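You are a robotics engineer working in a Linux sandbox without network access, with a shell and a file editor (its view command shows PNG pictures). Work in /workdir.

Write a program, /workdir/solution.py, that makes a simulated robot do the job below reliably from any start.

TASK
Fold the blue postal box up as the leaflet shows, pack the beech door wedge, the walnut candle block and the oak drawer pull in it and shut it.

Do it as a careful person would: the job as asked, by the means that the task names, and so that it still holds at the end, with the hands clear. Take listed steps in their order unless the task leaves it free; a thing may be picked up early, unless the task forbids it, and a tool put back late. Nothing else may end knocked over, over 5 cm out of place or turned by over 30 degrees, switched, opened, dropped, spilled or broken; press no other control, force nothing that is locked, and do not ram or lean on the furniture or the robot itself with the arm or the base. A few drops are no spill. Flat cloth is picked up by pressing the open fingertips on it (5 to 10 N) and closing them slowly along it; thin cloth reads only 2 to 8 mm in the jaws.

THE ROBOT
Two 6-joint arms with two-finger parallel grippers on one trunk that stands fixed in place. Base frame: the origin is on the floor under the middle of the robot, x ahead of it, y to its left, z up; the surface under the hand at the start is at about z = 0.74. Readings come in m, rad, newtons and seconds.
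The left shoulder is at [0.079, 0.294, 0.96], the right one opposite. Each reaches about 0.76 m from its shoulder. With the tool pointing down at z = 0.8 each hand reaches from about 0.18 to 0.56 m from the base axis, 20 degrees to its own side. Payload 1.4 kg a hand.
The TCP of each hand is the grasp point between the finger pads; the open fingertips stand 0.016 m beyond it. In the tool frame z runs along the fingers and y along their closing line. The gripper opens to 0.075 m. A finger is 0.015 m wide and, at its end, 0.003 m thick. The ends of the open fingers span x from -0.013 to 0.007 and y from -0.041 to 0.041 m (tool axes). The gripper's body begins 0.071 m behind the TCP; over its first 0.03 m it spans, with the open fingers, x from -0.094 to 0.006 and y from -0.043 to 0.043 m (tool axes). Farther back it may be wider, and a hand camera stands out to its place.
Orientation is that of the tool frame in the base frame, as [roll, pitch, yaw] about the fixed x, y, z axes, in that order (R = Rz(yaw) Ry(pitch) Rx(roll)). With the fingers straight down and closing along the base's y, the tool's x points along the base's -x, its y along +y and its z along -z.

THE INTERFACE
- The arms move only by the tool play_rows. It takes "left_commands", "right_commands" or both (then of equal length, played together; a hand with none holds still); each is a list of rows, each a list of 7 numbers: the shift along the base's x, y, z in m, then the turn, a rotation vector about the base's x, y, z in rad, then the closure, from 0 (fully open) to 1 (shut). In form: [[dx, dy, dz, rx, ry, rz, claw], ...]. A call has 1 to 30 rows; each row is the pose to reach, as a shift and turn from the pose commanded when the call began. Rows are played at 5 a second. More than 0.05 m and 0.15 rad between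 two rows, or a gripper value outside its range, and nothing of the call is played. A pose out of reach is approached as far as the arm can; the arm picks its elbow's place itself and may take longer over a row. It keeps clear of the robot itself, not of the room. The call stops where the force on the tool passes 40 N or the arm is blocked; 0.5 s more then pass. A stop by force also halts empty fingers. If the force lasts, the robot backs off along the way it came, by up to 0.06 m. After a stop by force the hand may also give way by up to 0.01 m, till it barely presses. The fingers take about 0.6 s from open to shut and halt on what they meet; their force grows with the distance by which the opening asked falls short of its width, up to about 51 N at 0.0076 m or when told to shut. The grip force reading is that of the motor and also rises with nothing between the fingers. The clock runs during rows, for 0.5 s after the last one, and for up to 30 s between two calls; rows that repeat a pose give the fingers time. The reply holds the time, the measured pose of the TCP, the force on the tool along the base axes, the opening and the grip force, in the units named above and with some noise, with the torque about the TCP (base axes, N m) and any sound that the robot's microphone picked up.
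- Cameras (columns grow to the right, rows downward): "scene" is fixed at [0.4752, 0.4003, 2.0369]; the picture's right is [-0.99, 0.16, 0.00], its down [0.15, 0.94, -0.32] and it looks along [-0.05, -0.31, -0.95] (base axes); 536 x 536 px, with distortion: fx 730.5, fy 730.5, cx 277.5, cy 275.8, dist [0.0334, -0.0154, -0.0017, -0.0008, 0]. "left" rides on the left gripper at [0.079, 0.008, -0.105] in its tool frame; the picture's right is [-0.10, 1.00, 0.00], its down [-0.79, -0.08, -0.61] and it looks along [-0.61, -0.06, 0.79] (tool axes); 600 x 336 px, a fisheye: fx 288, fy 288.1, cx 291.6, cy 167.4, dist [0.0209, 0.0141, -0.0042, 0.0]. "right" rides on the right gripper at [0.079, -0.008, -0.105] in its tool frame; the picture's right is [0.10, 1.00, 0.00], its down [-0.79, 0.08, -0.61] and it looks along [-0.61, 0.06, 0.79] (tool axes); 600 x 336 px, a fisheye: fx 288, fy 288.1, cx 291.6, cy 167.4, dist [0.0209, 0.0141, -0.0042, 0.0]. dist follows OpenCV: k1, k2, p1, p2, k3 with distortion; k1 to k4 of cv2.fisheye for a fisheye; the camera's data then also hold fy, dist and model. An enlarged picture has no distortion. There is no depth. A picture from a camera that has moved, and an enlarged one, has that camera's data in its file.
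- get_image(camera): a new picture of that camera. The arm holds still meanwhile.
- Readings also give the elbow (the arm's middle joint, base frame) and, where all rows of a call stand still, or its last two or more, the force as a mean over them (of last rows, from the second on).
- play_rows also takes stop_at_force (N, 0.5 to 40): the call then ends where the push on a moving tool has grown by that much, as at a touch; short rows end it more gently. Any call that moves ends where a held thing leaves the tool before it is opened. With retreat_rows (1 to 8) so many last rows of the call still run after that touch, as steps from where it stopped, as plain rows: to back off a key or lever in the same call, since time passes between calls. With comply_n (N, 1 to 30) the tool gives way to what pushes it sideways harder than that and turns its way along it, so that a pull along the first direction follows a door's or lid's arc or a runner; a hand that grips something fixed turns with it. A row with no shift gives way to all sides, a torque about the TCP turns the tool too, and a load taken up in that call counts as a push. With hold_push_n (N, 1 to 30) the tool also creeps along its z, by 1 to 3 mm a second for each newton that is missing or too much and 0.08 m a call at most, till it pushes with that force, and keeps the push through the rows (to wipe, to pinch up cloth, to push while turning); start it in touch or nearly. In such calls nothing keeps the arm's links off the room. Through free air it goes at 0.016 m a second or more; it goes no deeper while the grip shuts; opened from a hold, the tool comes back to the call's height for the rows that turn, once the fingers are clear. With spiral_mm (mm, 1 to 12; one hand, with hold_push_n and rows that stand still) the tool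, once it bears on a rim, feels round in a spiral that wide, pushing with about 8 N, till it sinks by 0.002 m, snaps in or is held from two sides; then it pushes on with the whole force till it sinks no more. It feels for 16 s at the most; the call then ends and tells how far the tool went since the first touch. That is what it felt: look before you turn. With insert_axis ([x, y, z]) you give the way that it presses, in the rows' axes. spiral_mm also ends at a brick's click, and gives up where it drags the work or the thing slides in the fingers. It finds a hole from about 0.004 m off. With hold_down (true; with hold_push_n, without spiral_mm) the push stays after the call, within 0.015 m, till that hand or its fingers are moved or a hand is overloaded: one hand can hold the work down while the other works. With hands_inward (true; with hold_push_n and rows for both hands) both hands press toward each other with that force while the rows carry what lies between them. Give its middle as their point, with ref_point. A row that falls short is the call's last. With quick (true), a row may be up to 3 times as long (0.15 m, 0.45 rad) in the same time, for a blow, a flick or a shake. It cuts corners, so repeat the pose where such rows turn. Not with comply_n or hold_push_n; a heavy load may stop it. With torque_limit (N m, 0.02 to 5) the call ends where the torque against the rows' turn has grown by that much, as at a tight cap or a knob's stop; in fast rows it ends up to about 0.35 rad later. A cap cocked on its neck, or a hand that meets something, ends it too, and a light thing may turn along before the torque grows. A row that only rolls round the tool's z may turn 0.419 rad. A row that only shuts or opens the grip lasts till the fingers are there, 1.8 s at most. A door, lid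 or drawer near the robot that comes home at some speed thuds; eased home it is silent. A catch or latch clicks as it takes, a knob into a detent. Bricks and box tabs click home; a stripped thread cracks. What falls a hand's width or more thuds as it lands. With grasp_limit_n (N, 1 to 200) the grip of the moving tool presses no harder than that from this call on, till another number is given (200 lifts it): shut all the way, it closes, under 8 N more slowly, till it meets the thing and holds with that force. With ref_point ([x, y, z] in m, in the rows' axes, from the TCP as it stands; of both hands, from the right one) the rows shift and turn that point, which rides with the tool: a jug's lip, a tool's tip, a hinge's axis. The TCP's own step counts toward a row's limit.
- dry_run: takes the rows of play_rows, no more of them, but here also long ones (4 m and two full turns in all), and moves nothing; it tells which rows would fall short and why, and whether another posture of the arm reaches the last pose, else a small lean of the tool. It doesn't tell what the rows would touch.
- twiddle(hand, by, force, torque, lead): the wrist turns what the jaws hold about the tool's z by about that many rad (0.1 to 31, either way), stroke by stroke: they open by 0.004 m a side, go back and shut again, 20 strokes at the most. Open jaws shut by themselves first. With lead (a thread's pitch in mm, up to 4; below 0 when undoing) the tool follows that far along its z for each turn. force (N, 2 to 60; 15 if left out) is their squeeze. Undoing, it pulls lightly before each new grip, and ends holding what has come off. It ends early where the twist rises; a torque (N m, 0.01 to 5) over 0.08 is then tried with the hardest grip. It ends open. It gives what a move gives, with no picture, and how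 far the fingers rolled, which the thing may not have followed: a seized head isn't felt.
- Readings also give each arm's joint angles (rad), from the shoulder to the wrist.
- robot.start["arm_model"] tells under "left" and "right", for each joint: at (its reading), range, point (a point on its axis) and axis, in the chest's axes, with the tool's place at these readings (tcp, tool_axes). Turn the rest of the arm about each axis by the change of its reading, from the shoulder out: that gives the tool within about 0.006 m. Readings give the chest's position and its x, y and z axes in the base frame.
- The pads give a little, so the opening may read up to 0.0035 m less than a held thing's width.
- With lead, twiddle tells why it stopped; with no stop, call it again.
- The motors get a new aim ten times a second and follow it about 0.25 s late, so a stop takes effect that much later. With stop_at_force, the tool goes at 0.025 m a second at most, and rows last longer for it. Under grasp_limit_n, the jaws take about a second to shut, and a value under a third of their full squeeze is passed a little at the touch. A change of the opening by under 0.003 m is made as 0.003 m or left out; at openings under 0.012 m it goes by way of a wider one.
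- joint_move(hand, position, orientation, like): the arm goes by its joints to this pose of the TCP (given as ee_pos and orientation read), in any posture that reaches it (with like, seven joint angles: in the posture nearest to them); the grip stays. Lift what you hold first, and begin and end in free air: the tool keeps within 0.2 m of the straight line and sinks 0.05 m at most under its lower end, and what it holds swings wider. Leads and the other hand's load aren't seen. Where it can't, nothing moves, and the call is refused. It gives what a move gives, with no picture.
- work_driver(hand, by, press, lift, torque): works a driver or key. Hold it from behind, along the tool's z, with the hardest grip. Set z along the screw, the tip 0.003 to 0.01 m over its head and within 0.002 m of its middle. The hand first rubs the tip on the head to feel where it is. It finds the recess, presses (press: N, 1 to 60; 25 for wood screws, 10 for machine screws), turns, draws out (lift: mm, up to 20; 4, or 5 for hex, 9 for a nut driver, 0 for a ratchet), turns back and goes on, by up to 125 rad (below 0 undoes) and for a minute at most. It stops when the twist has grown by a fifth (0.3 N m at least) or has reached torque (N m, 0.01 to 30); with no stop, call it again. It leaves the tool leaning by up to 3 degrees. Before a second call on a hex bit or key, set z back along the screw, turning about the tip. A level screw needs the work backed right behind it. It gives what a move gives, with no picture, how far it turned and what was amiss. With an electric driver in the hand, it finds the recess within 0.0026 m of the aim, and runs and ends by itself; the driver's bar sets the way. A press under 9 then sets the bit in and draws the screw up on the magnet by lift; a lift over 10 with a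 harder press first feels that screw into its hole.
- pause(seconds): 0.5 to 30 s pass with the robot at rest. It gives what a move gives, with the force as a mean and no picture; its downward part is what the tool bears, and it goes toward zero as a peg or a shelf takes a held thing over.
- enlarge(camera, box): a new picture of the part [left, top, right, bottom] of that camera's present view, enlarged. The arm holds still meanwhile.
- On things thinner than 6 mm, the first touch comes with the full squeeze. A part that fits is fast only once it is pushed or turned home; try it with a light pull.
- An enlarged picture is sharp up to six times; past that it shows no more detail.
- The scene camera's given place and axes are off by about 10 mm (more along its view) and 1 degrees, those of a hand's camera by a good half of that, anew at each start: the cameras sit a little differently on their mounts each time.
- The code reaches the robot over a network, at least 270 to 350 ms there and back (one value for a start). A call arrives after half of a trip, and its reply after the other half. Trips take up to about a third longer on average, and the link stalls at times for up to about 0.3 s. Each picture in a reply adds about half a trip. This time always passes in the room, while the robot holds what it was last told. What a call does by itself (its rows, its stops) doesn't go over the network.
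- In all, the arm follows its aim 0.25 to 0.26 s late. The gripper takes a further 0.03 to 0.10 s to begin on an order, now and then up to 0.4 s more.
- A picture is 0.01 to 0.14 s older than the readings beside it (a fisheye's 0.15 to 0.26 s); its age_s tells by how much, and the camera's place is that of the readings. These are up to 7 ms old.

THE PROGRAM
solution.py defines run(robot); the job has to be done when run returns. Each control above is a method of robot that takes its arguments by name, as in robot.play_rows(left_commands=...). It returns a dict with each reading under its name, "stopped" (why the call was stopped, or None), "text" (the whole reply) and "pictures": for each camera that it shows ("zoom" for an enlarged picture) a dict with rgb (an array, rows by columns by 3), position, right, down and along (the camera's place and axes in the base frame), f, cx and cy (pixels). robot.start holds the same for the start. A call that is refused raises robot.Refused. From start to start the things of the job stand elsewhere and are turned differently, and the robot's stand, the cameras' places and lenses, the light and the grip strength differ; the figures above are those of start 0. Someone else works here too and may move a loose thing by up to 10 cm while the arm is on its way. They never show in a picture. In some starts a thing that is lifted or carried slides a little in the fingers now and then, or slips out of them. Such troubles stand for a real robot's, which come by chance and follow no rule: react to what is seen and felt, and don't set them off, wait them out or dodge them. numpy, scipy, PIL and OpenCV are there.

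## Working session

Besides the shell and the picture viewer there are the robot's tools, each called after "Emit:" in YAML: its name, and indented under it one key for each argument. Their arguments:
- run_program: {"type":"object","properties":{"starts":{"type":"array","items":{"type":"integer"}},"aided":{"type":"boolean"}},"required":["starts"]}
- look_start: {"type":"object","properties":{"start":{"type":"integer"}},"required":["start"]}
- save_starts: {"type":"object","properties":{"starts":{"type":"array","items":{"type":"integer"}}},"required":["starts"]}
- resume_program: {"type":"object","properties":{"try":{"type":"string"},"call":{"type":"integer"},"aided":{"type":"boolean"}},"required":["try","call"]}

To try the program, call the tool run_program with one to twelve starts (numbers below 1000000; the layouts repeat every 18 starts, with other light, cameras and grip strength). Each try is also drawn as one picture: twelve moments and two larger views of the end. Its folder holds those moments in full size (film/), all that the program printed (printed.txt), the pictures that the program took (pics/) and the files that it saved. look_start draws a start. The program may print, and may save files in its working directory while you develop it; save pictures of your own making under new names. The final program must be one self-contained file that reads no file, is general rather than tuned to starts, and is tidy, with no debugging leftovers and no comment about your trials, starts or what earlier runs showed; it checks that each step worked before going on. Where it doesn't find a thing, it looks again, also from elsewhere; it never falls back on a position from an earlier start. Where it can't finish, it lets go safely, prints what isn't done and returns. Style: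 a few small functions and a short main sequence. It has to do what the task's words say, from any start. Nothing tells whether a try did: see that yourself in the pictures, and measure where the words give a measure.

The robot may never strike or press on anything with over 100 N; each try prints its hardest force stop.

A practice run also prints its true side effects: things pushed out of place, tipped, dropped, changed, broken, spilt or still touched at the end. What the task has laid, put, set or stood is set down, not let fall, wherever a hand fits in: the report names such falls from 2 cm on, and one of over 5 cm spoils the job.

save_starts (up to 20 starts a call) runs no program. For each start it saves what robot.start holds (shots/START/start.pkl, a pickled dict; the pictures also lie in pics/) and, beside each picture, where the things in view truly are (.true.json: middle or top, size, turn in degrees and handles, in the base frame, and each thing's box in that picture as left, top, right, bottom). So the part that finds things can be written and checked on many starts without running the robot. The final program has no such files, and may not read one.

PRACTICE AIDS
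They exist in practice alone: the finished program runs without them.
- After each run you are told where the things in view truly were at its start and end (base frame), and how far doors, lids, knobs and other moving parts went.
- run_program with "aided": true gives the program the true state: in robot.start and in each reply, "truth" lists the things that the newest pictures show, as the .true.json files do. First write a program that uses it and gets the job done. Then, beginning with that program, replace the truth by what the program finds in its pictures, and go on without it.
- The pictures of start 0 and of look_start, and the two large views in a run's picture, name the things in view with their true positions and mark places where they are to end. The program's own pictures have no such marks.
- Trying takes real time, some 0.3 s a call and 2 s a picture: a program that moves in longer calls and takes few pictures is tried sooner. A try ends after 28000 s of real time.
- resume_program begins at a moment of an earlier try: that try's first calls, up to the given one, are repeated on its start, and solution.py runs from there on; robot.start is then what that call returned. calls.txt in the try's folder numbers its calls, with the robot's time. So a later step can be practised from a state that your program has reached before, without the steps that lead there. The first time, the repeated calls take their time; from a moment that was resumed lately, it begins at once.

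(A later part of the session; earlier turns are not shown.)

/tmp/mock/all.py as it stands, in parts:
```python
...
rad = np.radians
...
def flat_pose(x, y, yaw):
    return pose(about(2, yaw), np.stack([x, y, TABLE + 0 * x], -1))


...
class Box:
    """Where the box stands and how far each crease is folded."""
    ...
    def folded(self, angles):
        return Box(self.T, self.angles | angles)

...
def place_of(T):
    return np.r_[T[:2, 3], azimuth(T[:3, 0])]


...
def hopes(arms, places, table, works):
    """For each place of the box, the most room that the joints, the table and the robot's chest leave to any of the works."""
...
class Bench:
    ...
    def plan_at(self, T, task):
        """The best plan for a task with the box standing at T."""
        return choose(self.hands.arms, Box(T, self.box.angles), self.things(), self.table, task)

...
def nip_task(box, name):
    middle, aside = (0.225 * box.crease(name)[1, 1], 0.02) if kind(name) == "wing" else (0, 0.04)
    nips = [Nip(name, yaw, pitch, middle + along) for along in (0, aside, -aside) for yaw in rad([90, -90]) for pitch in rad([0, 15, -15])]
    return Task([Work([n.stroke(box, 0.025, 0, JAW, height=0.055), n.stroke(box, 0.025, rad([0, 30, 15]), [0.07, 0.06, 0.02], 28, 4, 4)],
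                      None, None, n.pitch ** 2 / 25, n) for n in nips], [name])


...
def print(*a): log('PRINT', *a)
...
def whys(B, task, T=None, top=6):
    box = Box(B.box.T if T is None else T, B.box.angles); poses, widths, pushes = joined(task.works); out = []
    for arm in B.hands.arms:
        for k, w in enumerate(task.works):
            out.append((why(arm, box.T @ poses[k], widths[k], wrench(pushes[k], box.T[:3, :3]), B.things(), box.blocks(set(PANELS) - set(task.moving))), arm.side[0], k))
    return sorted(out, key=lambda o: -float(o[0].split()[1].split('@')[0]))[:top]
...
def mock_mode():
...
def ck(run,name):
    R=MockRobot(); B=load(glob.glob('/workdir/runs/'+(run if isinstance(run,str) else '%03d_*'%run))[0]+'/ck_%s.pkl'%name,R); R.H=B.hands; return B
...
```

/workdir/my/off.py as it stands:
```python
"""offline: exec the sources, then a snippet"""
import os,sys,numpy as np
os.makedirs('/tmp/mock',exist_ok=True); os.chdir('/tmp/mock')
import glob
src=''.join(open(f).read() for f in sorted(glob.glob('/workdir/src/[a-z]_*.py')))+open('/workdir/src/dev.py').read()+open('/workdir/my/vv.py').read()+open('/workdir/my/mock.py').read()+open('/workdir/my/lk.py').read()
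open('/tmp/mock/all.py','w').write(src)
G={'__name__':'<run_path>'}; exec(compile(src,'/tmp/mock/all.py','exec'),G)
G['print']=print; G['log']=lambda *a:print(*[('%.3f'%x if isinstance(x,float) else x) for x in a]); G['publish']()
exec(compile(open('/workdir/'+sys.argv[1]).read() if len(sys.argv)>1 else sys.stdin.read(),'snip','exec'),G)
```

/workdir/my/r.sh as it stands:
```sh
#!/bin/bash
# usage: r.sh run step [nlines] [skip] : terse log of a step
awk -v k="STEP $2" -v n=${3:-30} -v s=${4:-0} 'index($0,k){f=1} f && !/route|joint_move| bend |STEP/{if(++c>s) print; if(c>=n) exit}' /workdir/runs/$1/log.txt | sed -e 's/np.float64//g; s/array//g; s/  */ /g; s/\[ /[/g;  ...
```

```bash
cd /workdir; sed -n '/STEP 3/,/STEP 4/p' runs/084_start47/log.txt | grep -v "route\|item\|refit" | awk '/TRY/{printf "\n%s %s |", $1, $4; next} / at /{c++; s=$0; sub(/.*at \[/,"[",s); sub(/ off.*F /," F",s); gsub(/  +/," ",s); printf " %s;", substr(s,1,62); next} /plan|SLIDE|PRINT/{printf "\n%s", substr($0,1,150)}' | cut -c1-230 | tail -32; echo; my/r.sh 084_start47 5 400 0 150 | grep "NIP\|plan\|PRINT\|SLIDE\|look" | cut -c1-110 | head -90
```

```text
[204 10 | [ 6 -175 3] F[4 0 9] w40 ; [ 8 -163 2] F[ 7 -12 4] w41 front=0 rim=0 inner=0; [ 2 -102 73] F[ 0 0 -4] w40 front=1 rim=-1; [ 1 -173 44] F[-8 3 -2] w40 ;
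[211 5 | [ 5 -174 2] F[1 1 9] w40 box=(380, -146, 164.0, 0); [ 6 -166 2] F[ 7 -8 3] w40 front=0 rim=0; [ 0 -102 76] F[ 1 0 -4] w40 front=1 rim=-1 inner=-1; [ 1 -173 43] F[-8 4 -3] w40 ;
[218 12 | [ 5 -175 2] F[2 0 9] w40 backE-=83; [ 7 -162 3] F[ 8 -14 5] w41 front=0 rim=0 inner=0; [ 1 -102 74] F[ 1 0 -4] w40 front=1 rim=-1; [ 1 -173 45] F[-8 3 -1] w40 ;
[225 8 | [ 5 -174 2] F[2 1 9] w40 ; [ 6 -164 2] F[ 10 -11 5] w41 front=0; [ 1 -103 75] F[ 0 0 -3] w40 front=1 inner=-1; [ 1 -172 46] F[-8 3 -1] w40 ;
[232 571s] PRINT the front wall doesn't come up
[238 586s] plan ['front'] -0.002 left p[  -0. -175.   53.] cam 1 lean 16 to -18 HOLD p[-18.  28.   4.] cam -24 lean 12 to 90
[238 586s] SLIDE from [  0.384  -0.152 162.637] to [  0.46   -0.06  162.637]
[242 611s] plan ['floor'] 0.019 right p[-91.   0.  84.] cam 90 lean 25 to 90
[252 631s] plan ['front'] 0.006 left p[  -0. -175.   53.] cam 1 lean 16 to -18 HOLD p[ 0. 28.  4.] cam -3 lean 30 to 60
[256 7 | [ 6 -174 1] F[ 5 -1 8] w40 box=(461, -51, 164.0, 0); [ 6 -164 2] F[ 8 -8 4] w40 front=0; [ 4 -102 70] F[-2 0 -4] w40 front=1 rim=-1 inner=-1; [ 1 -173 44] F[0 0 3] w40 ;
[262 10 | [ 5 -174 2] F[-1 0 9] w40 ; [ 5 -163 2] F[ 12 -11 4] w41 inner=0; [ 5 -101 70] F[ 1 0 -3] w40 ; [ 1 -173 43] F[-1 0 3] w40 ;
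[268 5 | [ 6 -174 2] F[1 0 9] w40 ; [ 5 -165 2] F[11 -6 5] w40 front=0 rim=0; [ 4 -102 70] F[-1 1 -5] w40 front=1 rim=-1 inner=-1; [ 1 -173 43] F[0 1 4] w40 ;
[274 12 | [ 5 -172 2] F[ 1 -1 8] w40 ; [ 5 -162 2] F[ 9 -13 5] w41 front=0 inner=0; [ 4 -101 71] F[-4 1 -4] w40 front=1 inner=-1; [ 1 -173 43] F[1 1 4] w40 ;
[280 8 | [ 5 -173 2] F[-2 1 8] w40 frontE-=89; [ 5 -163 2] F[ 6 -9 5] w41 front=0 rim=0 inner=0; [ 4 -102 72] F[ 1 -1 -3] w40 front=1 rim=-1 inner=-1; [ 1 -172 44] F[1 0 3] w40 ;
[286 698s] PRINT the front wall doesn't come up
[292 711s] plan ['front'] 0.005 left p[  18. -175.   53.] cam 1 lean 16 to -18 HOLD p[ 0. 29.  4.] cam -3 lean 30 to 60
[296 7 | [ 23 -173 2] F[ 3 -1 10] w40 box=(463, -50, 164.0, 0); [ 22 -166 2] F[ 7 -8 4] w40 ; [ 21 -104 72] F[ 1 0 -4] w40 inner=0; [ 19 -173 43] F[0 1 2] w40 ;
[302 10 | [ 24 -172 2] F[2 1 9] w40 ; [ 24 -163 2] F[ 8 -11 5] w41 ; [ 20 -103 74] F[ 1 0 -3] w40 ; [ 18 -174 44] F[0 0 4] w40 ;
[308 5 | [ 22 -174 2] F[1 0 8] w40 box=(463, -49, 164.0, 0); [ 22 -165 2] F[11 -6 6] w40 front=0 rim=0; [ 20 -104 74] F[ 1 -1 -4] w40 front=1 rim=-1 inner=-1; [ 20 -172 43] F[1 0 2] w40 ;
[314 12 | [ 24 -173 2] F[1 0 9] w40 ; [ 24 -163 2] F[ 10 -12 4] w41 front=0 inner=0; [ 22 -104 70] F[ 0 0 -4] w40 front=1 inner=-1; [ 20 -173 43] F[1 1 3] w40 ;
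[320 8 | [ 23 -173 2] F[3 1 8] w40 ; [ 24 -163 2] F[ 9 -8 4] w41 ; [ 21 -104 71] F[-2 -1 -3] w40 ; [ 20 -173 43] F[1 1 2] w40 ;
[326 786s] PRINT the front wall doesn't come up
[332 799s] plan ['front'] 0.006 left p[   0. -175.   53.] cam 1 lean 16 to -18 HOLD p[ 0. 29.  4.] cam -3 lean 30 to 60
[336 7 | [ 5 -172 2] F[1 0 8] w40 ; [ 5 -165 2] F[12 -7 4] w40 front=0 inner=0; [ 3 -101 74] F[ 1 0 -3] w40 front=1; [ 1 -172 43] F[0 1 3] w40 frontE+=91;
[342 10 | [ 6 -173 2] F[0 1 9] w40 ; [ 6 -163 1] F[ 12 -11 5] w41 front=0; [ 3 -101 71] F[-2 1 -4] w40 front=1 inner=-1 box=(464, -49, 16; [ 2 -173 41] F[-1 0 2] w40 ;
[348 5 | [ 5 -174 2] F[ 0 1 10] w40 ; [ 6 -165 1] F[12 -6 4] w40 front=0 rim=0 inner=0; [ 3 -101 71] F[-2 0 -4] w40 front=1 rim=-1 inner=-1 box=(464, ; [ 1 -172 43] F[1 1 3] w40 ;
[354 12 | [ 5 -173 2] F[0 1 9] w40 ; [ 6 -162 2] F[ 7 -12 5] w41 ; [ 4 -101 71] F[ 1 1 -4] w40 inner=0; [ 2 -173 42] F[-1 0 3] w40 ;
[360 8 | [ 4 -174 3] F[0 1 8] w40 ; [ 5 -163 2] F[12 -9 4] w41 ; [ 4 -101 70] F[-1 0 -4] w40 box=(464, -48, 163.0, 0); [ 2 -173 42] F[3 0 2] w40 ;
[366 866s] PRINT the front wall doesn't come up
[372 878s] plan ['front'] 0.008 left p[  -0. -175.   53.] cam 1 lean 16 to -18 HOLD p[ 0. 28.  4.] cam -3 lean 30 to 60
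[376 7 | [ 6 -173 2] F[ 5 -1 9] w40 ; [ 6 -165 2] F[12 -9 5] w40 front=0 rim=0; [ 3 -101 72] F[ 1 0 -3] w40 front=1 rim=-1; [ 1 -173 43] F[-1 0 2] w40 ;
[382 10 | [ 5 -173 3] F[0 1 8] w40 ; [ 6 -163 1] F[ 12 -11 4] w41 front=0 rim=0; [ 4 -128 70] F[ 3 -5 -3] w40 front=22 rim=36 inner=13; [ 2 -174 43] F[0 1 2] w40 front=6 rim=15 inner=1; [ 3 -162 14] F[ 9 -5 3] w40 ; [ 3 -134 53] F

[444] plan ['flap'] 0.020 right p[-40. 298. 58.] cam 0 lean 0 to -90
[447] look 0.85 0.1s moved 2 err 0.5 2.1 0.1 | 
[447] NIP flap 0 12 2 dig 3 toward -0.16 far 0.36 pitch 0
[452] look 0.83 0.2s moved 2 err 2.2 2.4 0.1 | 
[452] NIP flap 9 12 2 dig 3 toward -0.17 far 0.36 pitch 0
[457] look 0.82 0.3s moved 2 err 2.2 2.9 0.1 | 
[457] NIP flap 26 12 2 dig 3 toward -0.16 far 0.36 pitch 0
[462] look 0.81 0.2s moved 1 err 2.1 1.7 0.2 | 
[463] plan ['wing+'] 0.013 right p[95. 205. 60.] cam 90 lean 15 to -90
[466] look 0.72 0.1s moved 1 err 1.2 1.3 0.2 | 
[466] NIP wing+ 0 12 2 dig 3 toward -0.83 far 0.27 pitch 15
[471] look 0.71 0.3s moved 3 err 2.4 1.8 0.2 | 
[471] NIP wing+ 1 12 2 dig 6 toward -0.83 far 0.27 pitch 15
[476] look 0.71 0.3s moved 2 err 2.0 2.0 0.2 | 
[476] NIP wing+ 1 12 2 dig 3 toward -0.82 far 0.27 pitch 15
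[481] look 0.72 0.3s moved 2 err 1.5 1.4 0.1 | 
[482] PRINT a panel doesn't come up
[486] look 0.87 0.1s moved 2 err 1.9 -0.9 0.1 | 
[486] plan ['wing+'] 0.005 right p[94. 205. 60.] cam 90 lean 15 to -90
[486] SLIDE from [0.466 -0.056 161.724] to [0.5 -0.03 161.724]
[490] plan ['floor'] 0.020 right p[87. 40. 84.] cam 90 lean 0 to -180
[493] look 0.64 0.1s moved 1 err 2.8 0.6 0.2 | 
[500] look 0.66 0.1s moved 1 err 2.0 1.4 0.1 | side+=90 box=(496, -22, 162)
[500] plan ['wing+'] 0.014 right p[94. 205. 59.] cam 90 lean 0 to -90
[503] look 0.58 0.1s moved 1 err 1.1 0.8 0.1 | 
[503] NIP wing+ 0 12 2 dig 3 toward -0.78 far 0.31 pitch 0
[508] look 0.69 0.3s moved 3 err 2.5 1.8 0.2 | 
[508] NIP wing+ 2 12 2 dig 6 toward -0.77 far 0.30 pitch 0
[513] look 0.70 0.2s moved 1 err 1.7 1.9 0.1 | 
[513] NIP wing+ 5 12 2 dig 3 toward -0.76 far 0.30 pitch 0
[518] look 0.71 0.3s moved 2 err 2.4 1.7 0.1 | 
[518] NIP wing+ 23 12 2 dig 3 toward -0.76 far 0.30 pitch 0
[523] look 0.70 0.2s moved 1 err 1.9 2.1 0.2 | 
[523] NIP wing+ 36 12 2 dig 3 toward -0.76 far 0.30 pitch 0
[530] look 0.67 0.2s moved 4 err 1.3 1.4 0.1 | 
[530] NIP wing+ 90 12 2 dig 3 toward -0.76 far 0.31 pitch 0
[536] look 0.68 0.1s moved 2 err 2.0 2.0 0.3 | 
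[537] plan ['wing-'] 0.004 right p[-95. 245. 60.] cam 90 lean 15 to -90
[537] SLIDE from [0.495 -0.029 160.156] to [0.5 0. 148.155]
[541] plan ['floor'] 0.019 left p[87. 0. 84.] cam 90 lean 0 to -180
[544] look 0.66 0.1s moved 2 err 3.2 0.9 0.2 | 
[551] look 0.59 0.1s moved 6 err 2.3 0.5 0.1 | box=(498, 11, 150)
[551] plan ['wing-'] 0.013 right p[-95. 245. 60.] cam 90 lean 15 to -90
[554] look 0.71 0.1s moved 3 err 0.9 3.0 0.1 | 
[554] NIP wing- 1 12 2 dig 3 toward 0.78 far 0.40 pitch 15
[559] look 0.73 0.3s moved 1 err 0.2 3.2 0.0 | 
[559] NIP wing- 1 12 2 dig 6 toward 0.79 far 0.40 pitch 15
[564] look 0.74 0.3s moved 1 err 0.6 3.3 0.1 | 
[564] NIP wing- 0 12 2 dig 3 toward 0.80 far 0.40 pitch 15
[569] look 0.75 0.3s moved 1 err 1.1 2.9 0.1 | 
[570] PRINT a panel doesn't come up
[574] look 0.75 0.1s moved 3 err 1.3 0.3 -0.0 | 
[574] plan ['wing-'] 0.014 right p[-95. 224. 61.] cam 90 lean 16 to -90
[577] look 0.71 0.1s moved 3 err 0.8 3.2 0.1 | 
[577] NIP wing- 1 12 2 dig 3 toward 0.77 far 0.42 pitch 15
[582] look 0.73 0.3s moved 0 err 0.9 3.1 0.1 | 
[582] NIP wing- 0 12 2 dig 6 toward 0.77 far 0.41 pitch 15
[587] look 0.74 0.3s moved 2 err 0.2 3.3 0.1 | 
[587] NIP wing- 3 12 2 dig 3 toward 0.78 far 0.42 pitch 15
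[592] look 0.76 0.3s moved 1 err 0.2 2.4 0.0 | 
[592] NIP wing- 4 12 2 dig 6 toward 0.78 far 0.42 pitch 15
[597] look 0.75 0.3s moved 1 err -0.0 2.5 -0.0 | 
[597] NIP wing- 4 12 2 dig 3 toward 0.78 far 0.42 pitch 15
[602] look 0.75 0.3s moved 1 err 0.2 2.3 0.1 | 
[603] PRINT a panel doesn't come up
[606] look 0.76 0.1s moved 2 err 1.3 0.0 0.0 | 
[606] plan ['wing-'] 0.012 right p[-95. 225. 61.] cam 90 lean 15 to -90
[609] look 0.70 0.1s moved 3 err 1.2 2.9 0.1 | 
[609] NIP wing- 5 12 2 dig 3 toward 0.77 far 0.42 pitch 15
[614] look 0.73 0.3s moved 2 err 0.4 2.4 0.1 | 
[614] NIP wing- 6 12 2 dig 3 toward 0.78 far 0.42 pitch 15
[619] look 0.73 0.3s moved 2 err 0.4 2.8 0.1 | 
[619] NIP wing- 5 12 2 dig 3 toward 0.78 far 0.42 pitch 15
[624] look 0.74 0.3s moved 1 err 0.9 2.6 0.1 | 
[625] PRINT a panel doesn't come up
[628] look 0.75 0.1s moved 3 err 1.2 0.4 -0.1 | rim=80.2?
[628] plan ['wing-'] 0.011 right p[-94. 225. 61.] cam 90 lean 15 to -90
[631] look 0.71 0.1s moved 3 err 0.9 2.9 0.0 | 
[631] NIP wing- 5 12 2 dig 3 toward 0.78 far 0.42 pitch 15
[636] look 0.72 0.3s moved 1 err 0.9 2.8 0.2 | 
[636] NIP wing- 5 12 2 dig 3 toward 0.79 far 0.42 pitch 15
[641] look 0.74 0.2s moved 1 err 0.6 2.7 0.0 | 
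[641] NIP wing- 5 12 2 dig 3 toward 0.79 far 0.43 pitch 15
[646] look 0.74 0.3s moved 1 err 0.8 2.3 0.1 | 
[647] PRINT a panel doesn't come up
[650] look 0.75 0.1s moved 2 err 1.4 -0.0 -0.0 | 
[650] plan ['wing-'] 0.012 right p[-95. 245. 61.] cam 90 lean 15 to -90
[653] look 0.71 0.1s moved 3 err 1.2 2.7 0.0 | 
[653] NIP wing- 5 12 2 dig 3 toward 0.80 far 0.42 pitch 15
[658] look 0.74 0.3s moved 2 err 0.7 2.8 0.1 | 
```

```bash
cd /workdir; sed -n '430,560p' runs/084_start49/log.txt | grep -v "route\| at \|item err\|joint_move" | cut -c1-170 | head -70; echo; sed -n '425,470p' runs/084_start50/log.txt | grep -v "route\| at \|item err\|joint_move" | cut -c1-170; cat src/l_pack.py
```

```text
[408 981s] refit beech [0. 0. 0.] [0.84]
[409 981s] refit walnut [0. 0. 0.] [0.9]
[410 981s] refit oak [0. 0. 0.] [0.7]
[410 981s] plan ['floor'] 0.020 left p[86. 40. 84.] cam 90 lean 0 to -180
[414 988s] look share 0.43 0.1s moved 3 err -2.1 -2.6 -0.1 backE+:-3 | 
[421 1000s] LOOK share 0.55 0.1s moved 3 err -4.2 -5.7 -0.1 backE+:-7 backE-:-4 | box=(432, -60, 145.0, 0)
[421 1000s] slid [-0.898 -2.159 -0.593]
[421 1000s] plan ['flap'] -0.002 right p[  0. 298.  60.] cam -0 lean 15 to -180
[421 1000s] SLIDE from [  0.442  -0.059 144.577] to [  0.46   -0.09  132.576]
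[423 1007s] refit beech [0. 0. 0.] [0.84]
[424 1007s] refit walnut [0. 0. 0.] [0.91]
[425 1007s] refit oak [0. 0. 0.] [0.7]
[425 1007s] plan ['floor'] 0.020 left p[86. 40. 84.] cam 90 lean 0 to -180
[428 1013s] LOOK share 0.58 0.1s moved 1 err -3.6 -5.9 -0.1 backE+:-7 backE-:-5 | 
[435 1025s] LOOK share 0.49 0.1s moved 5 err -3.7 -6.0 0.0 backE+:-6 backE-:-4 | box=(453, -93, 133.0, 0)
[435 1025s] slid [-3.828 -0.47   0.228]
[435 1025s] PRINT the hands have no room
[439 1034s] look share 0.73 0.1s moved 7 err 0.4 0.4 0.1  | 
[439 1034s] plan ['wing-'] -1 
[439 1034s] SLIDE from [  0.456  -0.094 132.822] to [  0.48   -0.09  120.821]
[441 1038s] refit beech [0. 0. 0.] [0.84]
[442 1038s] refit walnut [0.75 0.   0.  ] [0.91]
[443 1038s] refit oak [0. 0. 0.] [0.69]
[443 1038s] plan ['floor'] 0.019 right p[-87.  40.  84.] cam 90 lean 25 to 90
[446 1044s] look share 0.68 0.1s moved 4 err 4.4 -1.0 0.1  | 
[453 1055s] look share 0.71 0.1s moved 5 err 3.5 -1.2 0.2  | side-=90 box=(474, -91, 122.0, 0)
[453 1055s] slid [3.311 2.364 0.968]
[453 1055s] plan ['wing-'] 0.013 right p[-94. 225.  60.] cam 90 lean 15 to -90
[456 1060s] look share 0.73 0.1s moved 3 err 0.2 1.6 0.0  | 
[456 1060s] NIP wing- 91 12 2 dig 3 toward 0.49 far 0.27 pitch 15
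[462 1078s] look share 0.76 0.1s moved 1 err -0.3 1.8 -0.0  | 
[463 1081s] plan ['flap'] -1 
[463 1081s] SLIDE from [  0.476  -0.092 121.851] to [  0.38   -0.03  157.853]
[465 1086s] refit beech [0. 0. 0.] [0.85]
[466 1086s] refit walnut [0.    0.    1.492] [0.9]
[467 1086s] refit oak [0. 0. 0.] [0.71]
[467 1086s] plan ['floor'] 0.019 left p[86. 40. 84.] cam -90 lean 0 to -180
[470 1094s] look share 0.54 0.1s moved 1 err 0.6 0.9 -0.0  | 
[477 1107s] look share 0.70 0.1s moved 3 err 0.8 0.4 0.0  | box=(378, -27, 157.0, 0)
[477 1107s] slid [ 0.202 -1.783 -0.449]
[477 1107s] plan ['flap'] -0.006 right p[ -0. 298.  60.] cam -0 lean 15 to -180
[477 1107s] PRINT the hands have no room
[481 1118s] look share 0.85 0.0s moved 1 err 0.6 1.0 0.0  | wing-=98
[481 1118s] plan ['flap'] -0.008 right p[  0. 298.  60.] cam -0 lean 15 to -180
[481 1118s] SLIDE from [  0.38   -0.029 157.383] to [  0.46   -0.09  133.381]
[483 1121s] refit beech [0. 0. 0.] [0.84]
[484 1121s] refit walnut [0. 0. 0.] [0.9]
[485 1121s] refit oak [0. 0. 0.] [0.7]
[485 1121s] plan ['floor'] 0.020 left p[86.  0. 84.] cam -90 lean 0 to -180
[488 1128s] look share 0.67 0.1s moved 1 err 0.7 1.8 0.0  | 
[495 1142s] look share 0.47 0.1s moved 7 err -1.3 2.1 0.1  | box=(459, -89, 134.0, 0)
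[495 1142s] slid [-2.978  0.574  0.669]
[495 1142s] plan ['flap'] -1 
[495 1142s] SLIDE from [  0.462  -0.093 134.05 ] to [  0.38   -0.03  158.052]
[497 1150s] refit beech [0. 0. 0.] [0.84]
[498 1150s] refit walnut [ 0.     0.    -1.492] [0.91]
[499 1150s] refit oak [0. 0. 0.] [0.72]
[499 1150s] plan ['floor'] 0.018 right p[ 87. -40.  84.] cam 90 lean 25 to 90
[502 1157s] look share 0.60 0.1s moved 4 err 1.8 1.0 -0.0  | 
[509 1170s] look share 0.79 0.1s moved 5 err 0.7 0.2 0.2  | box=(374, -28, 158.0, 0)
[509 1170s] slid [ 3.38   0.348 -0.364]
[509 1170s] plan ['flap'] -0.008 right p[  0. 298.  60.] cam -0 lean 15 to -180
[509 1170s] SLIDE from [  0.377  -0.029 157.687] to [  0.46   -0.09  133.685]
[511 1177s] refit beech [0. 0. 0.] [0.84]
[512 1177s] refit walnut [0. 0. 0.] [0.91]
[513 1177s] refit oak [0. 0. 0.] [0.7]
[513 1177s] plan ['floor'] 0.018 left p[ 86. -40.  84.] cam -90 lean 25 to 90
[516 1184s] look share 0.68 0.1s moved 2 err 2.1 -1.4 0.2  | 
[523 1198s] look share 0.58 0.1s moved 2 err 1.4 -1.0 0.2  | box=(456, -91, 134.0, 0)
[523 1198s] slid [0.34  0.669 0.415]

[401 952s] look share 0.59 0.2s moved 3 err 3.7 -1.3 0.1  | 
[402 954s] CHECKPOINT 5 call 402 real 1423 front=90? rim=80.2 inner=98.9? flap=44 side+=89 wing+=95 backE+=89 frontE+=90? side-=89 wing-=93 backE-=89 frontE-=90 box=(438,
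[402 954s] STEP 6 folding the back wall up
[402 954s] plan ['back'] -0.059 right p[-30. 330.  55.] cam 180 lean 31 to 90 HOLD p[-25.  20.   3.] cam 26 lean 45 to 120
[402 954s] SLIDE from [ 0.442 -0.268 26.169] to [  0.36   -0.27  -21.834]
[404 966s] refit beech [0. 0. 0.] [0.79]
[405 966s] refit walnut [ 0.   -0.75  0.  ] [0.9]
[406 966s] refit oak [0. 0. 0.] [0.79]
[406 966s] plan ['floor'] 0.019 right p[ 87. -40.  84.] cam 90 lean 0 to -180
[409 972s] look share 0.80 0.1s moved 5 err -1.6 -1.0 0.1  | 
[416 985s] look share 0.73 0.1s moved 3 err 1.3 -1.9 -0.2  | side+=90 box=(358, -268, -21.0, 0)
[416 985s] slid [-1.16  -2.167  0.309]
[416 985s] plan ['back'] -0.008 left p[-44. 328.  52.] cam -163 lean 42 to 138 HOLD p[-25.  20.   6.] cam -106 lean 45 to -60
[416 985s] PRINT the hands have no room
[420 1001s] look share 0.68 0.1s moved 2 err -0.3 0.2 -0.3  | 
[420 1001s] plan ['back'] -0.012 left p[-44. 328.  52.] cam -163 lean 42 to 138 HOLD p[-25.  20.   6.] cam -106 lean 45 to -60
[420 1001s] SLIDE from [  0.357  -0.269 -21.605] to [  0.32   -0.27  -21.605]
[422 1008s] refit beech [0. 0. 0.] [0.79]
[423 1008s] refit walnut [0. 0. 0.] [0.88]
[424 1008s] refit oak [0. 0. 0.] [0.78]
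[424 1008s] plan ['floor'] 0.019 right p[87. 40. 84.] cam -90 lean 0 to -180
[427 1014s] look share 0.59 0.1s moved 2 err -0.8 -1.6 -0.2  | 
[434 1026s] look share 0.53 0.1s moved 3 err 2.3 -2.4 0.6  | box=(319, -267, -21.0, 0)
[434 1026s] slid [ 0.565 -0.768  0.67 ]
[434 1026s] plan ['back'] -0.009 left p[-44. 328.  52.] cam -163 lean 42 to 138 HOLD p[  0. -10.   3.] cam -145 lean 30 to -60
[434 1026s] SLIDE from [  0.32   -0.271 -20.935] to [  0.32   -0.27  -32.936]
[436 1036s] refit beech [0. 0. 0.] [0.79]
[437 1036s] refit walnut [0. 0. 0.] [0.9]
[438 1036s] refit oak [0.   0.75 0.  ] [0.78]
[438 1036s] plan ['floor'] 0.018 right p[ 87. -40.  84.] cam -90 lean 0 to -180


# ---------------------------------------------------------------- packing

GRIP_AT = {"beech": (-0.015, -0.032, 0.005), "walnut": (0, 0.012, -0.012), "oak": (0, 0.028, -0.028)}
# Where a leaning fingertip may press on an item: along it, how far beyond its middle as the finger points, and how high.
TOPS = {"beech": [(-0.03, 0.004, 0.026), (0, 0.004, 0.019), (0.03, 0.004, 0.011)], "walnut": [(0, 0.031, 0.028), (0, 0.026, 0.028)],
        "oak": [(0, 0.007, 0.028), (0.02, 0.007, 0.028), (-0.02, 0.007, 0.028)]}
SLOTS = {"oak": (-0.051, -0.002), "beech": (0.044, -0.002), "walnut": (-0.006, 0.035)}      # in the box, or mirrored
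ROOM = np.array([[-0.07, -0.062], [0.07, 0.074]])       # the part of the floor that the wings and the flap leave free
Carry = namedtuple("Carry", "room arm grip mirror slot")
Draw = namedtuple("Draw", "merit arm down width press shift swept")


def item_turns(name):
    return np.arange(0, 2 * np.pi, np.pi / 2 if name == "walnut" else np.pi)


def item_grips(name):
    """Poses of the fingertips in an item's frame, and what speaks against each."""
    grips, costs = [], []
    for yaw, along, pitch, roll in product(item_turns(name), GRIP_AT[name], rad(np.arange(-50, 51, 10)), rad([0, 10, -10])):
        R = about(2, yaw) @ about(0, roll) @ about(1, pitch) @ upright(0.0)
        at = along * (heading(yaw) if name == "walnut" else X) + R[:, 2] * [0.012, 0.012, 0]
        grips.append(pose(R, at + (0.004 + corner_drop(R) + 0.02 * abs(roll)) * Z))
        costs.append(0.006 * pitch ** 2 + 0.03 * abs(roll) + 0.1 * abs(along - GRIP_AT[name][0]))
    return np.array(grips), np.array(costs)


def jaws_for(bench, name):
    """The opening with which the fingers go down beside an item: narrower in the box."""
    return min(SIZES[name][1] + (0.012 if in_box(bench, bench.items[name]) else 0.026), JAW)


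def in_box(bench, T):
    return (np.abs(apply(inv(bench.box.T), T[:3, 3])[:2]) < 0.085).all()


def best_carry(bench, name, box):
    """The arm, the grip and the item's place in a box that leave the most room."""
    T, (grips, costs) = bench.items[name], item_grips(name)
    contents = [grown(item_block(other, box.T @ at), -0.006) for other, at in bench.packed.items()]
    things, panels, best = bench.things(name) + contents, box.blocks(), Carry(-1, None, None, None, None)
    for arm in bench.hands.arms:
        def room(poses, width):
            return elbow_room(arm, np.array(poses), width, 0 * Z, things, panels)[3].min(0)
        picking = np.minimum(room([raised(T @ grips, height) for height in (0, 0.05, 0.08)], jaws_for(bench, name)), 0.01)
        able = np.argsort(costs - picking)[:120]
        for mirror, yaw in product(bench.mirrors, item_turns(name)):
            slot = pose(about(2, yaw + np.pi / 2), [mirror * SLOTS[name][0], SLOTS[name][1], CARD])
            down = box.T @ slot @ grips[able]
            score = np.minimum(picking[able], room([down, raised(down, 0.07)], SIZES[name][1] + 0.008)) - costs[able]
            if score.max() > best.room:
                best = Carry(score.max(), arm, grips[able[score.argmax()]], mirror, slot)
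    return best


def same_place(A, B):
    return np.abs(place_of(inv(A) @ B) * [1, 1, 0.05]).max() < 0.008


def refit(bench, name, arm=None):
    """Finds an item more exactly near its known place, also as a hand sees it; tells whether it is there."""
    known = bench.items[name]
    views = [bench.hand_view(arm)] if arm else []
    views.append(bench.scene_view(apply(known, 2 * item_corners(name))))
    T, matches = fit_item([past_walls(view, bench.box, known[:3, 3]) for view in views], name, place_of(known), [0.024, 0.024, 0.3], trust=0.3)
    log("refit", name, (place_of(T) - place_of(bench.items[name])) * [1e3, 1e3, 57], np.round(matches, 2))
    found = max(matches) > (0.35 if same_place(known, T) else 0.48)
    if found:
        bench.items[name] = raised(T, CARD * in_box(bench, T))
    return found


def lies_in_box(bench, name, view):
    """Looks for an item all over the box's floor."""
    box = bench.box
    close = past_walls(closer(bench, view, apply(box.T, box.corners(["floor", "side+", "side-"]))), box, box.T[:3, 3])
    T, (match,) = fit_item([close], name, place_of(box.T), [0.078, 0.078, np.pi], bench.contents())
    log("in box", name, match)
    if match > 0.55 and in_box(bench, T):
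        bench.items[name] = raised(T, CARD)
    return name in bench.items


def lookouts(bench):
    """Views of the table, one after the other: the scene camera's, then those of the hands from above."""
    bench.stand_by()
    bench.look()
    yield bench.scene_view()
    for arm, yaw in product(bench.hands.arms, (np.pi, 0.0)):
        T = pose(leaning(yaw, np.pi, 0.4), [0.48, 0.5 * arm.foot[1], TABLE + 0.22])
        bench.travel({arm: T, bench.hands.other(arm): standby(bench.hands.other(arm))})
        yield bench.hand_view(arm)


def find_item(bench, name, arm):
    """Looks for an item where it was, and else in the box and over the whole table."""
    if name in bench.items and refit(bench, name, arm):
        return
    bench.items.pop(name, None)
    if not any(lies_in_box(bench, name, view) or spot(bench, name, view) for view in lookouts(bench)):
        raise Failed(f"the {name} piece isn't to be seen")


def still_there(bench, name, arm):
    """Whether a close look shows an item just about where it was thought to be."""
    before = bench.items[name]
    return refit(bench, name, arm) and same_place(before, bench.items[name])


def holds_item(arm):
    return arm.width > 0.012


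def pick_up(bench, name, carry):
    """Takes an item from where a close look shows it; tells whether the hand has it."""
    hands, arm, before = bench.hands, carry.arm, bench.items[name]
    bench.travel({arm: raised(before @ carry.grip, 0.06), hands.other(arm): standby(hands.other(arm))}, {arm: jaws_for(bench, name)})
    if not still_there(bench, name, arm):
        return False
    T = bench.items[name] @ carry.grip
    hands.line(arm, [raised(T, 0.035), raised(T, 0.01), T], 0.07)
    hands.grip(arm, 0, grasp_limit_n=35)
    hands.line(arm, [raised(T, 0.08)], 0.1)
    log("  held", arm.width * 1e3)
    return holds_item(arm)


def set_down(bench, arm, T):
    """Lowers what the hand holds till it stands, and lets go."""
    hands = bench.hands
    hands.line(arm, [raised(T, 0.034)], 0.08)
    hands.settle(arm, raised(T, 0.034), 0.0015, 2)
    hands.line(arm, [raised(T, 0.004), raised(T, -0.004)], 0.05)
    hands.grip(arm, arm.width + 0.011, grasp_limit_n=200)
    hands.line(arm, [raised(T, 0.07)], 0.1)


def put_in(bench, name, carry):
    """Carries the item in the hand to its place in the box."""
    arm, came_from = carry.arm, bench.items.pop(name)
    ends = np.outer([-1, 1], X) * (SIZES[name][0] / 2 - 0.015) + 0.014 * Z
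    arm.load = np.c_[apply(inv(carry.grip), np.linspace(*ends, 4)), np.full(4, 0.02)]
    try:
        bench.travel({arm: raised(bench.box.T @ carry.slot @ carry.grip, 0.07)})
        if bench.look(arm) > 0.03:
            raise Failed("the box has been moved")
        if holds_item(arm):
            set_down(bench, arm, bench.box.T @ carry.slot @ carry.grip)
            bench.items[name], bench.mirrors = bench.box.T @ carry.slot, [carry.mirror]
    except Failed:
        bench.travel({arm: raised(came_from @ carry.grip, 0.08)})
        set_down(bench, arm, came_from @ carry.grip)
        raise
    finally:
        arm.load = Arm.load


def shifts_nearer(bench, name):
    """The ways along which an item may be slid toward the robot, and what speaks against each."""
    T = bench.items[name]
    shifts = np.array([far * heading(way) for far in (0.05, 0.1, 0.15, 0.2) for way in rad(np.arange(90, 271, 15))])
    ways = apply(T, item_corners(name)) + np.multiply.outer(np.linspace(0, 1, 7), shifts)[:, :, None]
    clear = gaps((ways, 0), bench.things(name)).min(-1)
    free = (clear >= np.minimum(clear[0], np.linspace(0, 0.03, 7)[:, None]) - 0.001).all(0) & (inside(bench.table, ways[-1]).min(-1) > 0)
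    far = np.min([np.linalg.norm((T[:3, 3] + shifts - arm.foot)[:, :2], axis=1) for arm in bench.hands.arms], 0)
    return shifts[free], (0.15 * np.maximum(far - 0.5, 0) + 0.015 * np.linalg.norm(shifts, axis=1))[free]


def skew_grips(name, T):
    """Poses of jaws that may stand askew and turn an item as they shut, and what speaks against each."""
    grips, costs = item_grips(name)
    skews = np.array([0, 0.25, -0.25] + [0.5, -0.5] * (name != "walnut"))
    return (np.vstack([T @ pose(about(2, skew) @ grips[:, :3, :3], grips[:, :3, 3]) for skew in skews]),
            np.add.outer(0.02 * skews ** 2, costs).ravel())


def top_presses(name, T):
    """Poses of shut jaws whose lowest corner bears on an item, and what speaks against each."""
    R = leaning(*rad(list(product(range(0, 360, 20), range(120, 241, 15), (20, 35, 45, 52, 58, 63, 68)))).T)
    along, beyond, height = np.array(TOPS[name]).T[..., None, None]
    corner = 0.006 * np.tanh(8 * R[:, 2, :1]) * R[:, :, 0]
    poses = pose(R, T[:3, 3] + along * T[:3, 0] + beyond * heading(azimuth(R[:, :, 2])) + height * Z + corner).reshape(-1, 4, 4)
    return poses, 0.005 * poses[:, 2, 2] + 0.1 * (poses[:, 2, 3] - TABLE)


def draws(bench, name):
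    """For each way nearer, the best grip and the best press with which each hand can slide an item along it."""
    T, things, stages = bench.items[name], bench.things(name), np.linspace(0, 1, 6)
    for (poses_on, width, press), arm in product(((skew_grips, JAW, 0), (top_presses, 0, 5)), bench.hands.arms):
        downs, costs = poses_on(name, T)
        start = np.minimum(elbow_room(arm, np.stack([raised(downs, 0.04), downs]), width, -press * Z, things, [])[3].min(0), 0.01)
        able = np.argsort(costs - start + 0.002 * bench.rng.random(len(costs)))[:24]
        for shift, cost in zip(*shifts_nearer(bench, name)) if start.max() > -0.005 else ():
            way = pose(p=np.outer(stages, shift))
            _, middles, radii, rooms = elbow_room(arm, way[:, None] @ downs[able], width, -press * Z, things, [])
            rooms = np.minimum(rooms.min(0), start[able])
            k, item = (rooms - costs[able]).argmax(), apply(way @ T, item_corners(name)).reshape(-1, 3)
            topples = name != "walnut" and abs(unit(shift) @ T[:3, 1]) > 0.58
            swept = np.vstack([middles[:, :, k].reshape(-1, 3), item]), np.r_[np.tile(radii, 2 * len(stages)), np.full(len(item), 0.01)]
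            if rooms[k] > -0.005:
                yield Draw(rooms[k] - costs[able[k]] - cost - (0.012 + 0.05 * topples) * (press > 0), arm, downs[able[k]], width, press, shift, swept)


def plan_draw(bench, name):
    """The best way to slide an item nearer, and where the box has to go first if it is in the way."""
    places, costs, stops = bench.places()
    few, panels, best = np.argsort(costs)[:600:6], Box(np.eye(4), bench.box.angles).blocks(), (-1, None, None)
    for draw in sorted(draws(bench, name), key=lambda draw: -draw.merit)[:40]:
        if gaps(draw.swept, bench.box.blocks()).min() > 0.012:
            best = max(best, (draw.merit, draw, None), key=lambda option: option[0])
        elif draw.merit - 0.006 > best[0]:
            clear = few[gaps((apply(inv(places[few]), draw.swept[0]), draw.swept[1]), panels).min(-1) > 0.025]
            best = max([best] + [(draw.merit - 0.006 - costs[k], draw, stops[k]) for k in clear[:1]], key=lambda option: option[0])
    if best[1] is None:
        raise Failed(f"the {name} piece is out of reach")
    log("draw", name, best[0], best[1].merit, best[1].shift, np.round(best[1].down[:3, 2], 2), "press", best[1].press, "slide", best[2] is not None)
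    return best[1:]


def draw_near(bench, name):
    """Slides an item that lies too far off nearer: in the jaws, or else under a fingertip."""
    hands, before = bench.hands, bench.items[name]
    (_, arm, down, width, press, shift, _), aside = plan_draw(bench, name)
    if aside is not None:
        return slide(bench, aside)
    bench.travel({arm: raised(down, 0.04), hands.other(arm): standby(hands.other(arm))}, {arm: width})
    if still_there(bench, name, arm):
        down = bench.items[name] @ inv(before) @ down
        hands.line(arm, [raised(down, 0.006), down, down, down], 0.06, push=np.outer([0, 0.2, 0.8, 1], -press * Z))
        if width:
            hands.grip(arm, 0, grasp_limit_n=25)
        hands.line(arm, [down, pose(p=shift) @ down], 0.06, push=press * (0.4 * unit(shift) - Z))
        if width:
            hands.grip(arm, arm.width + 0.02, grasp_limit_n=200)
        hands.line(arm, [arm.tip(), raised(arm.tip(), 0.06)], 0.1)
        bench.items[name] = pose(p=shift) @ bench.items[name]
    bench.stand_by()
    bench.look()
    spot_again(bench, name)


def make_reachable(bench, name, room):
    """Slides the box to where a hand can take an item to it, or else draws the item nearer."""
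    places, costs, stops = bench.places()
    for k in np.argsort(costs + 0.004 * bench.rng.random(len(costs)))[:200:8]:
        if best_carry(bench, name, Box(places[k], bench.box.angles)).room > max(room + 0.003, -0.002):
            return slide(bench, stops[k])
    draw_near(bench, name)


def pack(name, bench):
    """Puts an item in the box; if it slips on the way or comes to lie badly, it is taken anew."""
    arm = None
    for _ in range(12):
        find_item(bench, name, arm)
        T = inv(bench.box.T) @ bench.items[name]
        corners = apply(T, item_corners(name))[:, :2]
        if (corners > ROOM[0]).all() and (corners < ROOM[1]).all():
            bench.packed[name] = T
            del bench.items[name]
            return
        carry = best_carry(bench, name, bench.box)
        log("carry", name, carry.room, carry.arm.side, carry.mirror, np.round(carry.grip[:3, 3] * 1e3), np.round(carry.grip[:3, 2], 2))
        arm = carry.arm if carry.room > -0.005 else None
        if arm is None:
            make_reachable(bench, name, carry.room)
        elif pick_up(bench, name, carry):
            put_in(bench, name, carry)
    raise Failed(f"the {name} piece doesn't get into the box")
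```

```bash
cd /workdir; sed -n '/STEP 5/,/STEP 6/p' runs/084_start49/log.txt | grep "plan \['[^f]\|plan \['flap\|SLIDE\|PRINT\|NIP" | cut -c1-130; cat > my/t49.py <<'E'
import time
mock_mode(); B=ck('084_start49','4')
print({n:np.round(place_of(T)*[1,1,57.3],2) for n,T in B.items.items()}, np.round(place_of(B.leaflet[0][0])*[1,1,57.3],2), B.table)
B.box=B.box.folded({'wing+':rad(95),'wing-':rad(95)})
task=nip_task(B.box,'flap')
for here in ([.38,-.029,rad(157.4)],[.462,-.093,rad(134)]):
    B.box=Box(flat_pose(*here),B.box.angles)
    places,costs,stops=B.places()
    hope=np.minimum(hopes(B.hands.arms,places,B.table,task.works),0.014)-costs
    print('here',here,len(places),B.plan_at(B.box.T,task).room)
    for k in np.argsort(-hope)[:14]:
        print(np.round(place_of(places[k])*[1,1,57.3],2),np.round(place_of(stops[k])*[1,1,57.3],2),'%.4f %.4f %.4f'%(hope[k],costs[k],B.plan_at(places[k],task).room), whys(B,task,places[k],1))
E
python3 my/off.py my/t49.py
```

```text
[303 745s] plan ['wing-'] -0.011 right p[-95. 205.  60.] cam 90 lean 15 to -90
[303 745s] SLIDE from [  0.398  -0.118 121.023] to [  0.46   -0.09  121.023]
[318 775s] plan ['wing-'] 0.012 right p[-95. 225.  60.] cam 90 lean 15 to -90
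[321 783s] NIP wing- 0 12 2 dig 3 toward 0.48 far 0.26 pitch 15
[326 794s] NIP wing- 8 12 2 dig 3 toward 0.48 far 0.26 pitch 15
[331 806s] NIP wing- 26 12 2 dig 3 toward 0.50 far 0.26 pitch 15
[336 819s] NIP wing- 45 12 2 dig 3 toward 0.48 far 0.26 pitch 15
[343 841s] plan ['wing+'] 0.014 right p[ 94. 205.  60.] cam 90 lean 15 to -90
[346 843s] NIP wing+ 0 12 2 dig 3 toward 0.22 far 0.25 pitch 15
[352 856s] NIP wing+ 5 12 2 dig 3 toward 0.22 far 0.25 pitch 15
[357 869s] NIP wing+ 21 12 2 dig 3 toward 0.23 far 0.25 pitch 15
[362 881s] NIP wing+ 37 12 2 dig 3 toward 0.22 far 0.25 pitch 15
[370 904s] NIP wing+ 88 12 2 dig 3 toward 0.20 far 0.25 pitch 15
[377 924s] plan ['flap'] -1 
[377 924s] SLIDE from [  0.462  -0.091 121.887] to [  0.38  -0.03 157.89]
[392 950s] plan ['flap'] -0.001 right p[  0. 298.  60.] cam -0 lean 15 to -180
[392 950s] SLIDE from [  0.381  -0.033 156.949] to [  0.46   -0.09  132.948]
[406 975s] plan ['flap'] -0.015 right p[-40. 298.  60.] cam -0 lean 15 to -180
[406 975s] SLIDE from [  0.462  -0.089 133.169] to [  0.44  -0.06 145.17]
[421 1000s] plan ['flap'] -0.002 right p[  0. 298.  60.] cam -0 lean 15 to -180
[421 1000s] SLIDE from [  0.442  -0.059 144.577] to [  0.46   -0.09  132.576]
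[435 1025s] PRINT the hands have no room
[439 1034s] plan ['wing-'] -1 
[439 1034s] SLIDE from [  0.456  -0.094 132.822] to [  0.48   -0.09  120.821]
[453 1055s] plan ['wing-'] 0.013 right p[-94. 225.  60.] cam 90 lean 15 to -90
[456 1060s] NIP wing- 91 12 2 dig 3 toward 0.49 far 0.27 pitch 15
[463 1081s] plan ['flap'] -1 
[463 1081s] SLIDE from [  0.476  -0.092 121.851] to [  0.38   -0.03  157.853]
[477 1107s] plan ['flap'] -0.006 right p[ -0. 298.  60.] cam -0 lean 15 to -180
[477 1107s] PRINT the hands have no room
[481 1118s] plan ['flap'] -0.008 right p[  0. 298.  60.] cam -0 lean 15 to -180
[481 1118s] SLIDE from [  0.38   -0.029 157.383] to [  0.46   -0.09  133.381]
[495 1142s] plan ['flap'] -1 
[495 1142s] SLIDE from [  0.462  -0.093 134.05 ] to [  0.38   -0.03  158.052]
[509 1170s] plan ['flap'] -0.008 right p[  0. 298.  60.] cam -0 lean 15 to -180
[509 1170s] SLIDE from [  0.377  -0.029 157.687] to [  0.46   -0.09  133.685]
[523 1198s] plan ['flap'] -1 
[523 1198s] SLIDE from [  0.459  -0.09  134.101] to [  0.38   -0.03  158.102]
[537 1227s] PRINT the hands have no room
[541 1238s] plan ['flap'] -0.011 right p[ -0. 298.  60.] cam -0 lean 15 to -180
[541 1238s] SLIDE from [  0.377  -0.031 157.746] to [  0.32   -0.06  169.747]
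[555 1260s] plan ['flap'] -0.009 right p[-40. 298.  58.] cam 0 lean 0 to -90
[555 1260s] SLIDE from [  0.316  -0.06  169.504] to [  0.44   -0.09  133.502]
[569 1286s] plan ['flap'] -0.011 right p[-40. 298.  60.] cam -0 lean 15 to -180
[569 1286s] SLIDE from [  0.438  -0.087 133.654] to [  0.52   -0.06  109.652]
[583 1312s] plan ['flap'] -0.001 left p[-40. 298.  60.] cam 0 lean 15 to -0
[586 1321s] NIP flap 0 12 2 dig 3 toward -0.02 far 0.53 pitch -15
[592 1335s] NIP flap 5 12 2 dig 3 toward -0.02 far 0.54 pitch -15
[597 1349s] NIP flap 30 12 2 dig 3 toward -0.02 far 0.54 pitch -15
{'beech': array([  0.52,   0.2 , 114.01]), 'walnut': array([0.48, 0.09, 4.5 ]), 'oak': array([ 0.66,  0.  , 33.  ])} [   0.57   -0.23 -151.51] [[ 0.912 -0.136]
 [ 0.824  0.088]
 [ 0.768  0.16 ]
 [ 0.572  0.38 ]
 [ 0.16  -0.032]
 [ 0.104 -0.204]
 [ 0.104 -0.224]
 [ 0.176 -0.464]
 [ 0.408 -0.584]
 [ 0.468 -0.58 ]
 [ 0.58  -0.524]
 [ 0.66  -0.456]
 [ 0.852 -0.252]]
here [0.38, -0.029, np.float64(2.7471482426390748)] 42 -0.0012579257685664531
[  0.38  -0.03 157.41] [  0.38  -0.03 157.41] 0.0140 0.0000 -0.0013 [('card 1@2', 'r', 4)]
[  0.32  -0.06 169.41] [  0.32  -0.06 169.41] 0.0116 0.0024 -0.0023 [('joint -2@1 j0', 'r', 9)]
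[  0.42  -0.09 145.41] [  0.42  -0.09 145.41] 0.0091 0.0042 -0.0050 [('joint -2@1 j0', 'r', 4)]
[  0.44  -0.06 145.41] [  0.42  -0.09 145.41] 0.0059 0.0081 -0.0011 [('card 2@2', 'r', 4)]
[  0.38  -0.06 157.41] [  0.42  -0.09 145.41] 0.0058 0.0082 -0.0042 [('joint -4@1 j0', 'r', 9)]
[  0.42  -0.06 145.41] [  0.42  -0.06 145.41] 0.0058 0.0030 -0.0087 [('joint -6@1 j0', 'r', 4)]
[  0.48  -0.09 133.41] [  0.48  -0.09 133.41] 0.0008 0.0066 -0.0087 [('joint -6@1 j0', 'r', 4)]
[ 0.52 -0.09 97.41] [  0.46  -0.09 121.41] -0.0018 0.0146 -0.0083 [('things -6@1', 'l', 11)]
[  0.52  -0.06 109.41] [  0.46  -0.09 133.41] -0.0022 0.0134 0.0012 [('give 4@2', 'l', 11)]
[  0.46  -0.09 133.41] [  0.46  -0.09 133.41] -0.0077 0.0061 -0.0148 [('things -12@2', 'r', 10)]
[  0.52  -0.09 109.41] [  0.46  -0.09 133.41] -0.0114 0.0138 -0.0094 [('chest -7@1', 'l', 5)]
[  0.44  -0.12 133.41] [  0.44  -0.12 133.41] -0.0117 0.0070 -1.0000 [('joint -19@1 j0', 'r', 4)]
[  0.52  -0.12 121.41] [  0.52  -0.12 121.41] -0.0123 0.0098 -1.0000 [('joint -13@1 j0', 'r', 4)]
[  0.5   -0.06 109.41] [  0.46  -0.09 121.41] -0.0141 0.0127 -1.0000 [('chest -12@1', 'l', 11)]
here [0.462, -0.093, np.float64(2.3387411976724017)] 41 -0.014714653393724604
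[  0.38  -0.03 158.01] [  0.38  -0.03 158.01] 0.0107 0.0033 -0.0012 [('card 1@2', 'r', 4)]
[  0.32  -0.06 170.01] [  0.32  -0.06 170.01] 0.0088 0.0052 -0.0042 [('things -4@1', 'r', 9)]
[  0.42  -0.06 146.01] [  0.42  -0.06 146.01] 0.0074 0.0031 -0.0072 [('joint -5@1 j0', 'r', 4)]
[  0.52  -0.06 110.01] [  0.52  -0.06 110.01] 0.0046 0.0064 -0.0009 [('joint 2@2 j0', 'l', 11)]
[ 0.52 -0.09 98.01] [ 0.52 -0.09 98.01] 0.0036 0.0078 -0.0075 [('things -5@1', 'l', 11)]
[  0.46  -0.09 134.01] [  0.46  -0.09 134.01] -0.0029 0.0030 -1.0000 [('joint -13@1 j0', 'r', 4)]
[  0.52  -0.09 110.01] [  0.52  -0.09 110.01] -0.0045 0.0068 -0.0094 [('chest -7@1', 'l', 5)]
[  0.44  -0.12 134.01] [  0.44  -0.12 134.01] -0.0076 0.0044 -1.0000 [('joint -17@1 j0', 'r', 4)]
[ 0.5  -0.06 98.01] [ 0.5  -0.06 98.01] -0.0098 0.0068 -1.0000 [('things -20@1', 'l', 3)]
[  0.48  -0.09 110.01] [  0.48  -0.09 110.01] -0.0102 0.0059 -1.0000 [('chest -23@1', 'l', 11)]
[  0.52  -0.09 122.01] [  0.52  -0.09 122.01] -0.0108 0.0058 -0.0071 [('card -4@2', 'r', 10)]
[ 0.5  -0.09 98.01] [ 0.5  -0.09 98.01] -0.0108 0.0073 -1.0000 [('things -20@1', 'l', 5)]
[ 0.5  -0.09 62.  ] [ 0.5  -0.09 62.  ] -0.0115 0.0094 -0.0049 [('chest 4@1', 'r', 0)]
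[ 0.48 -0.09 74.01] [ 0.48 -0.09 74.01] -0.0119 0.0085 -1.0000 [('things -20@1', 'r', 1)]
```

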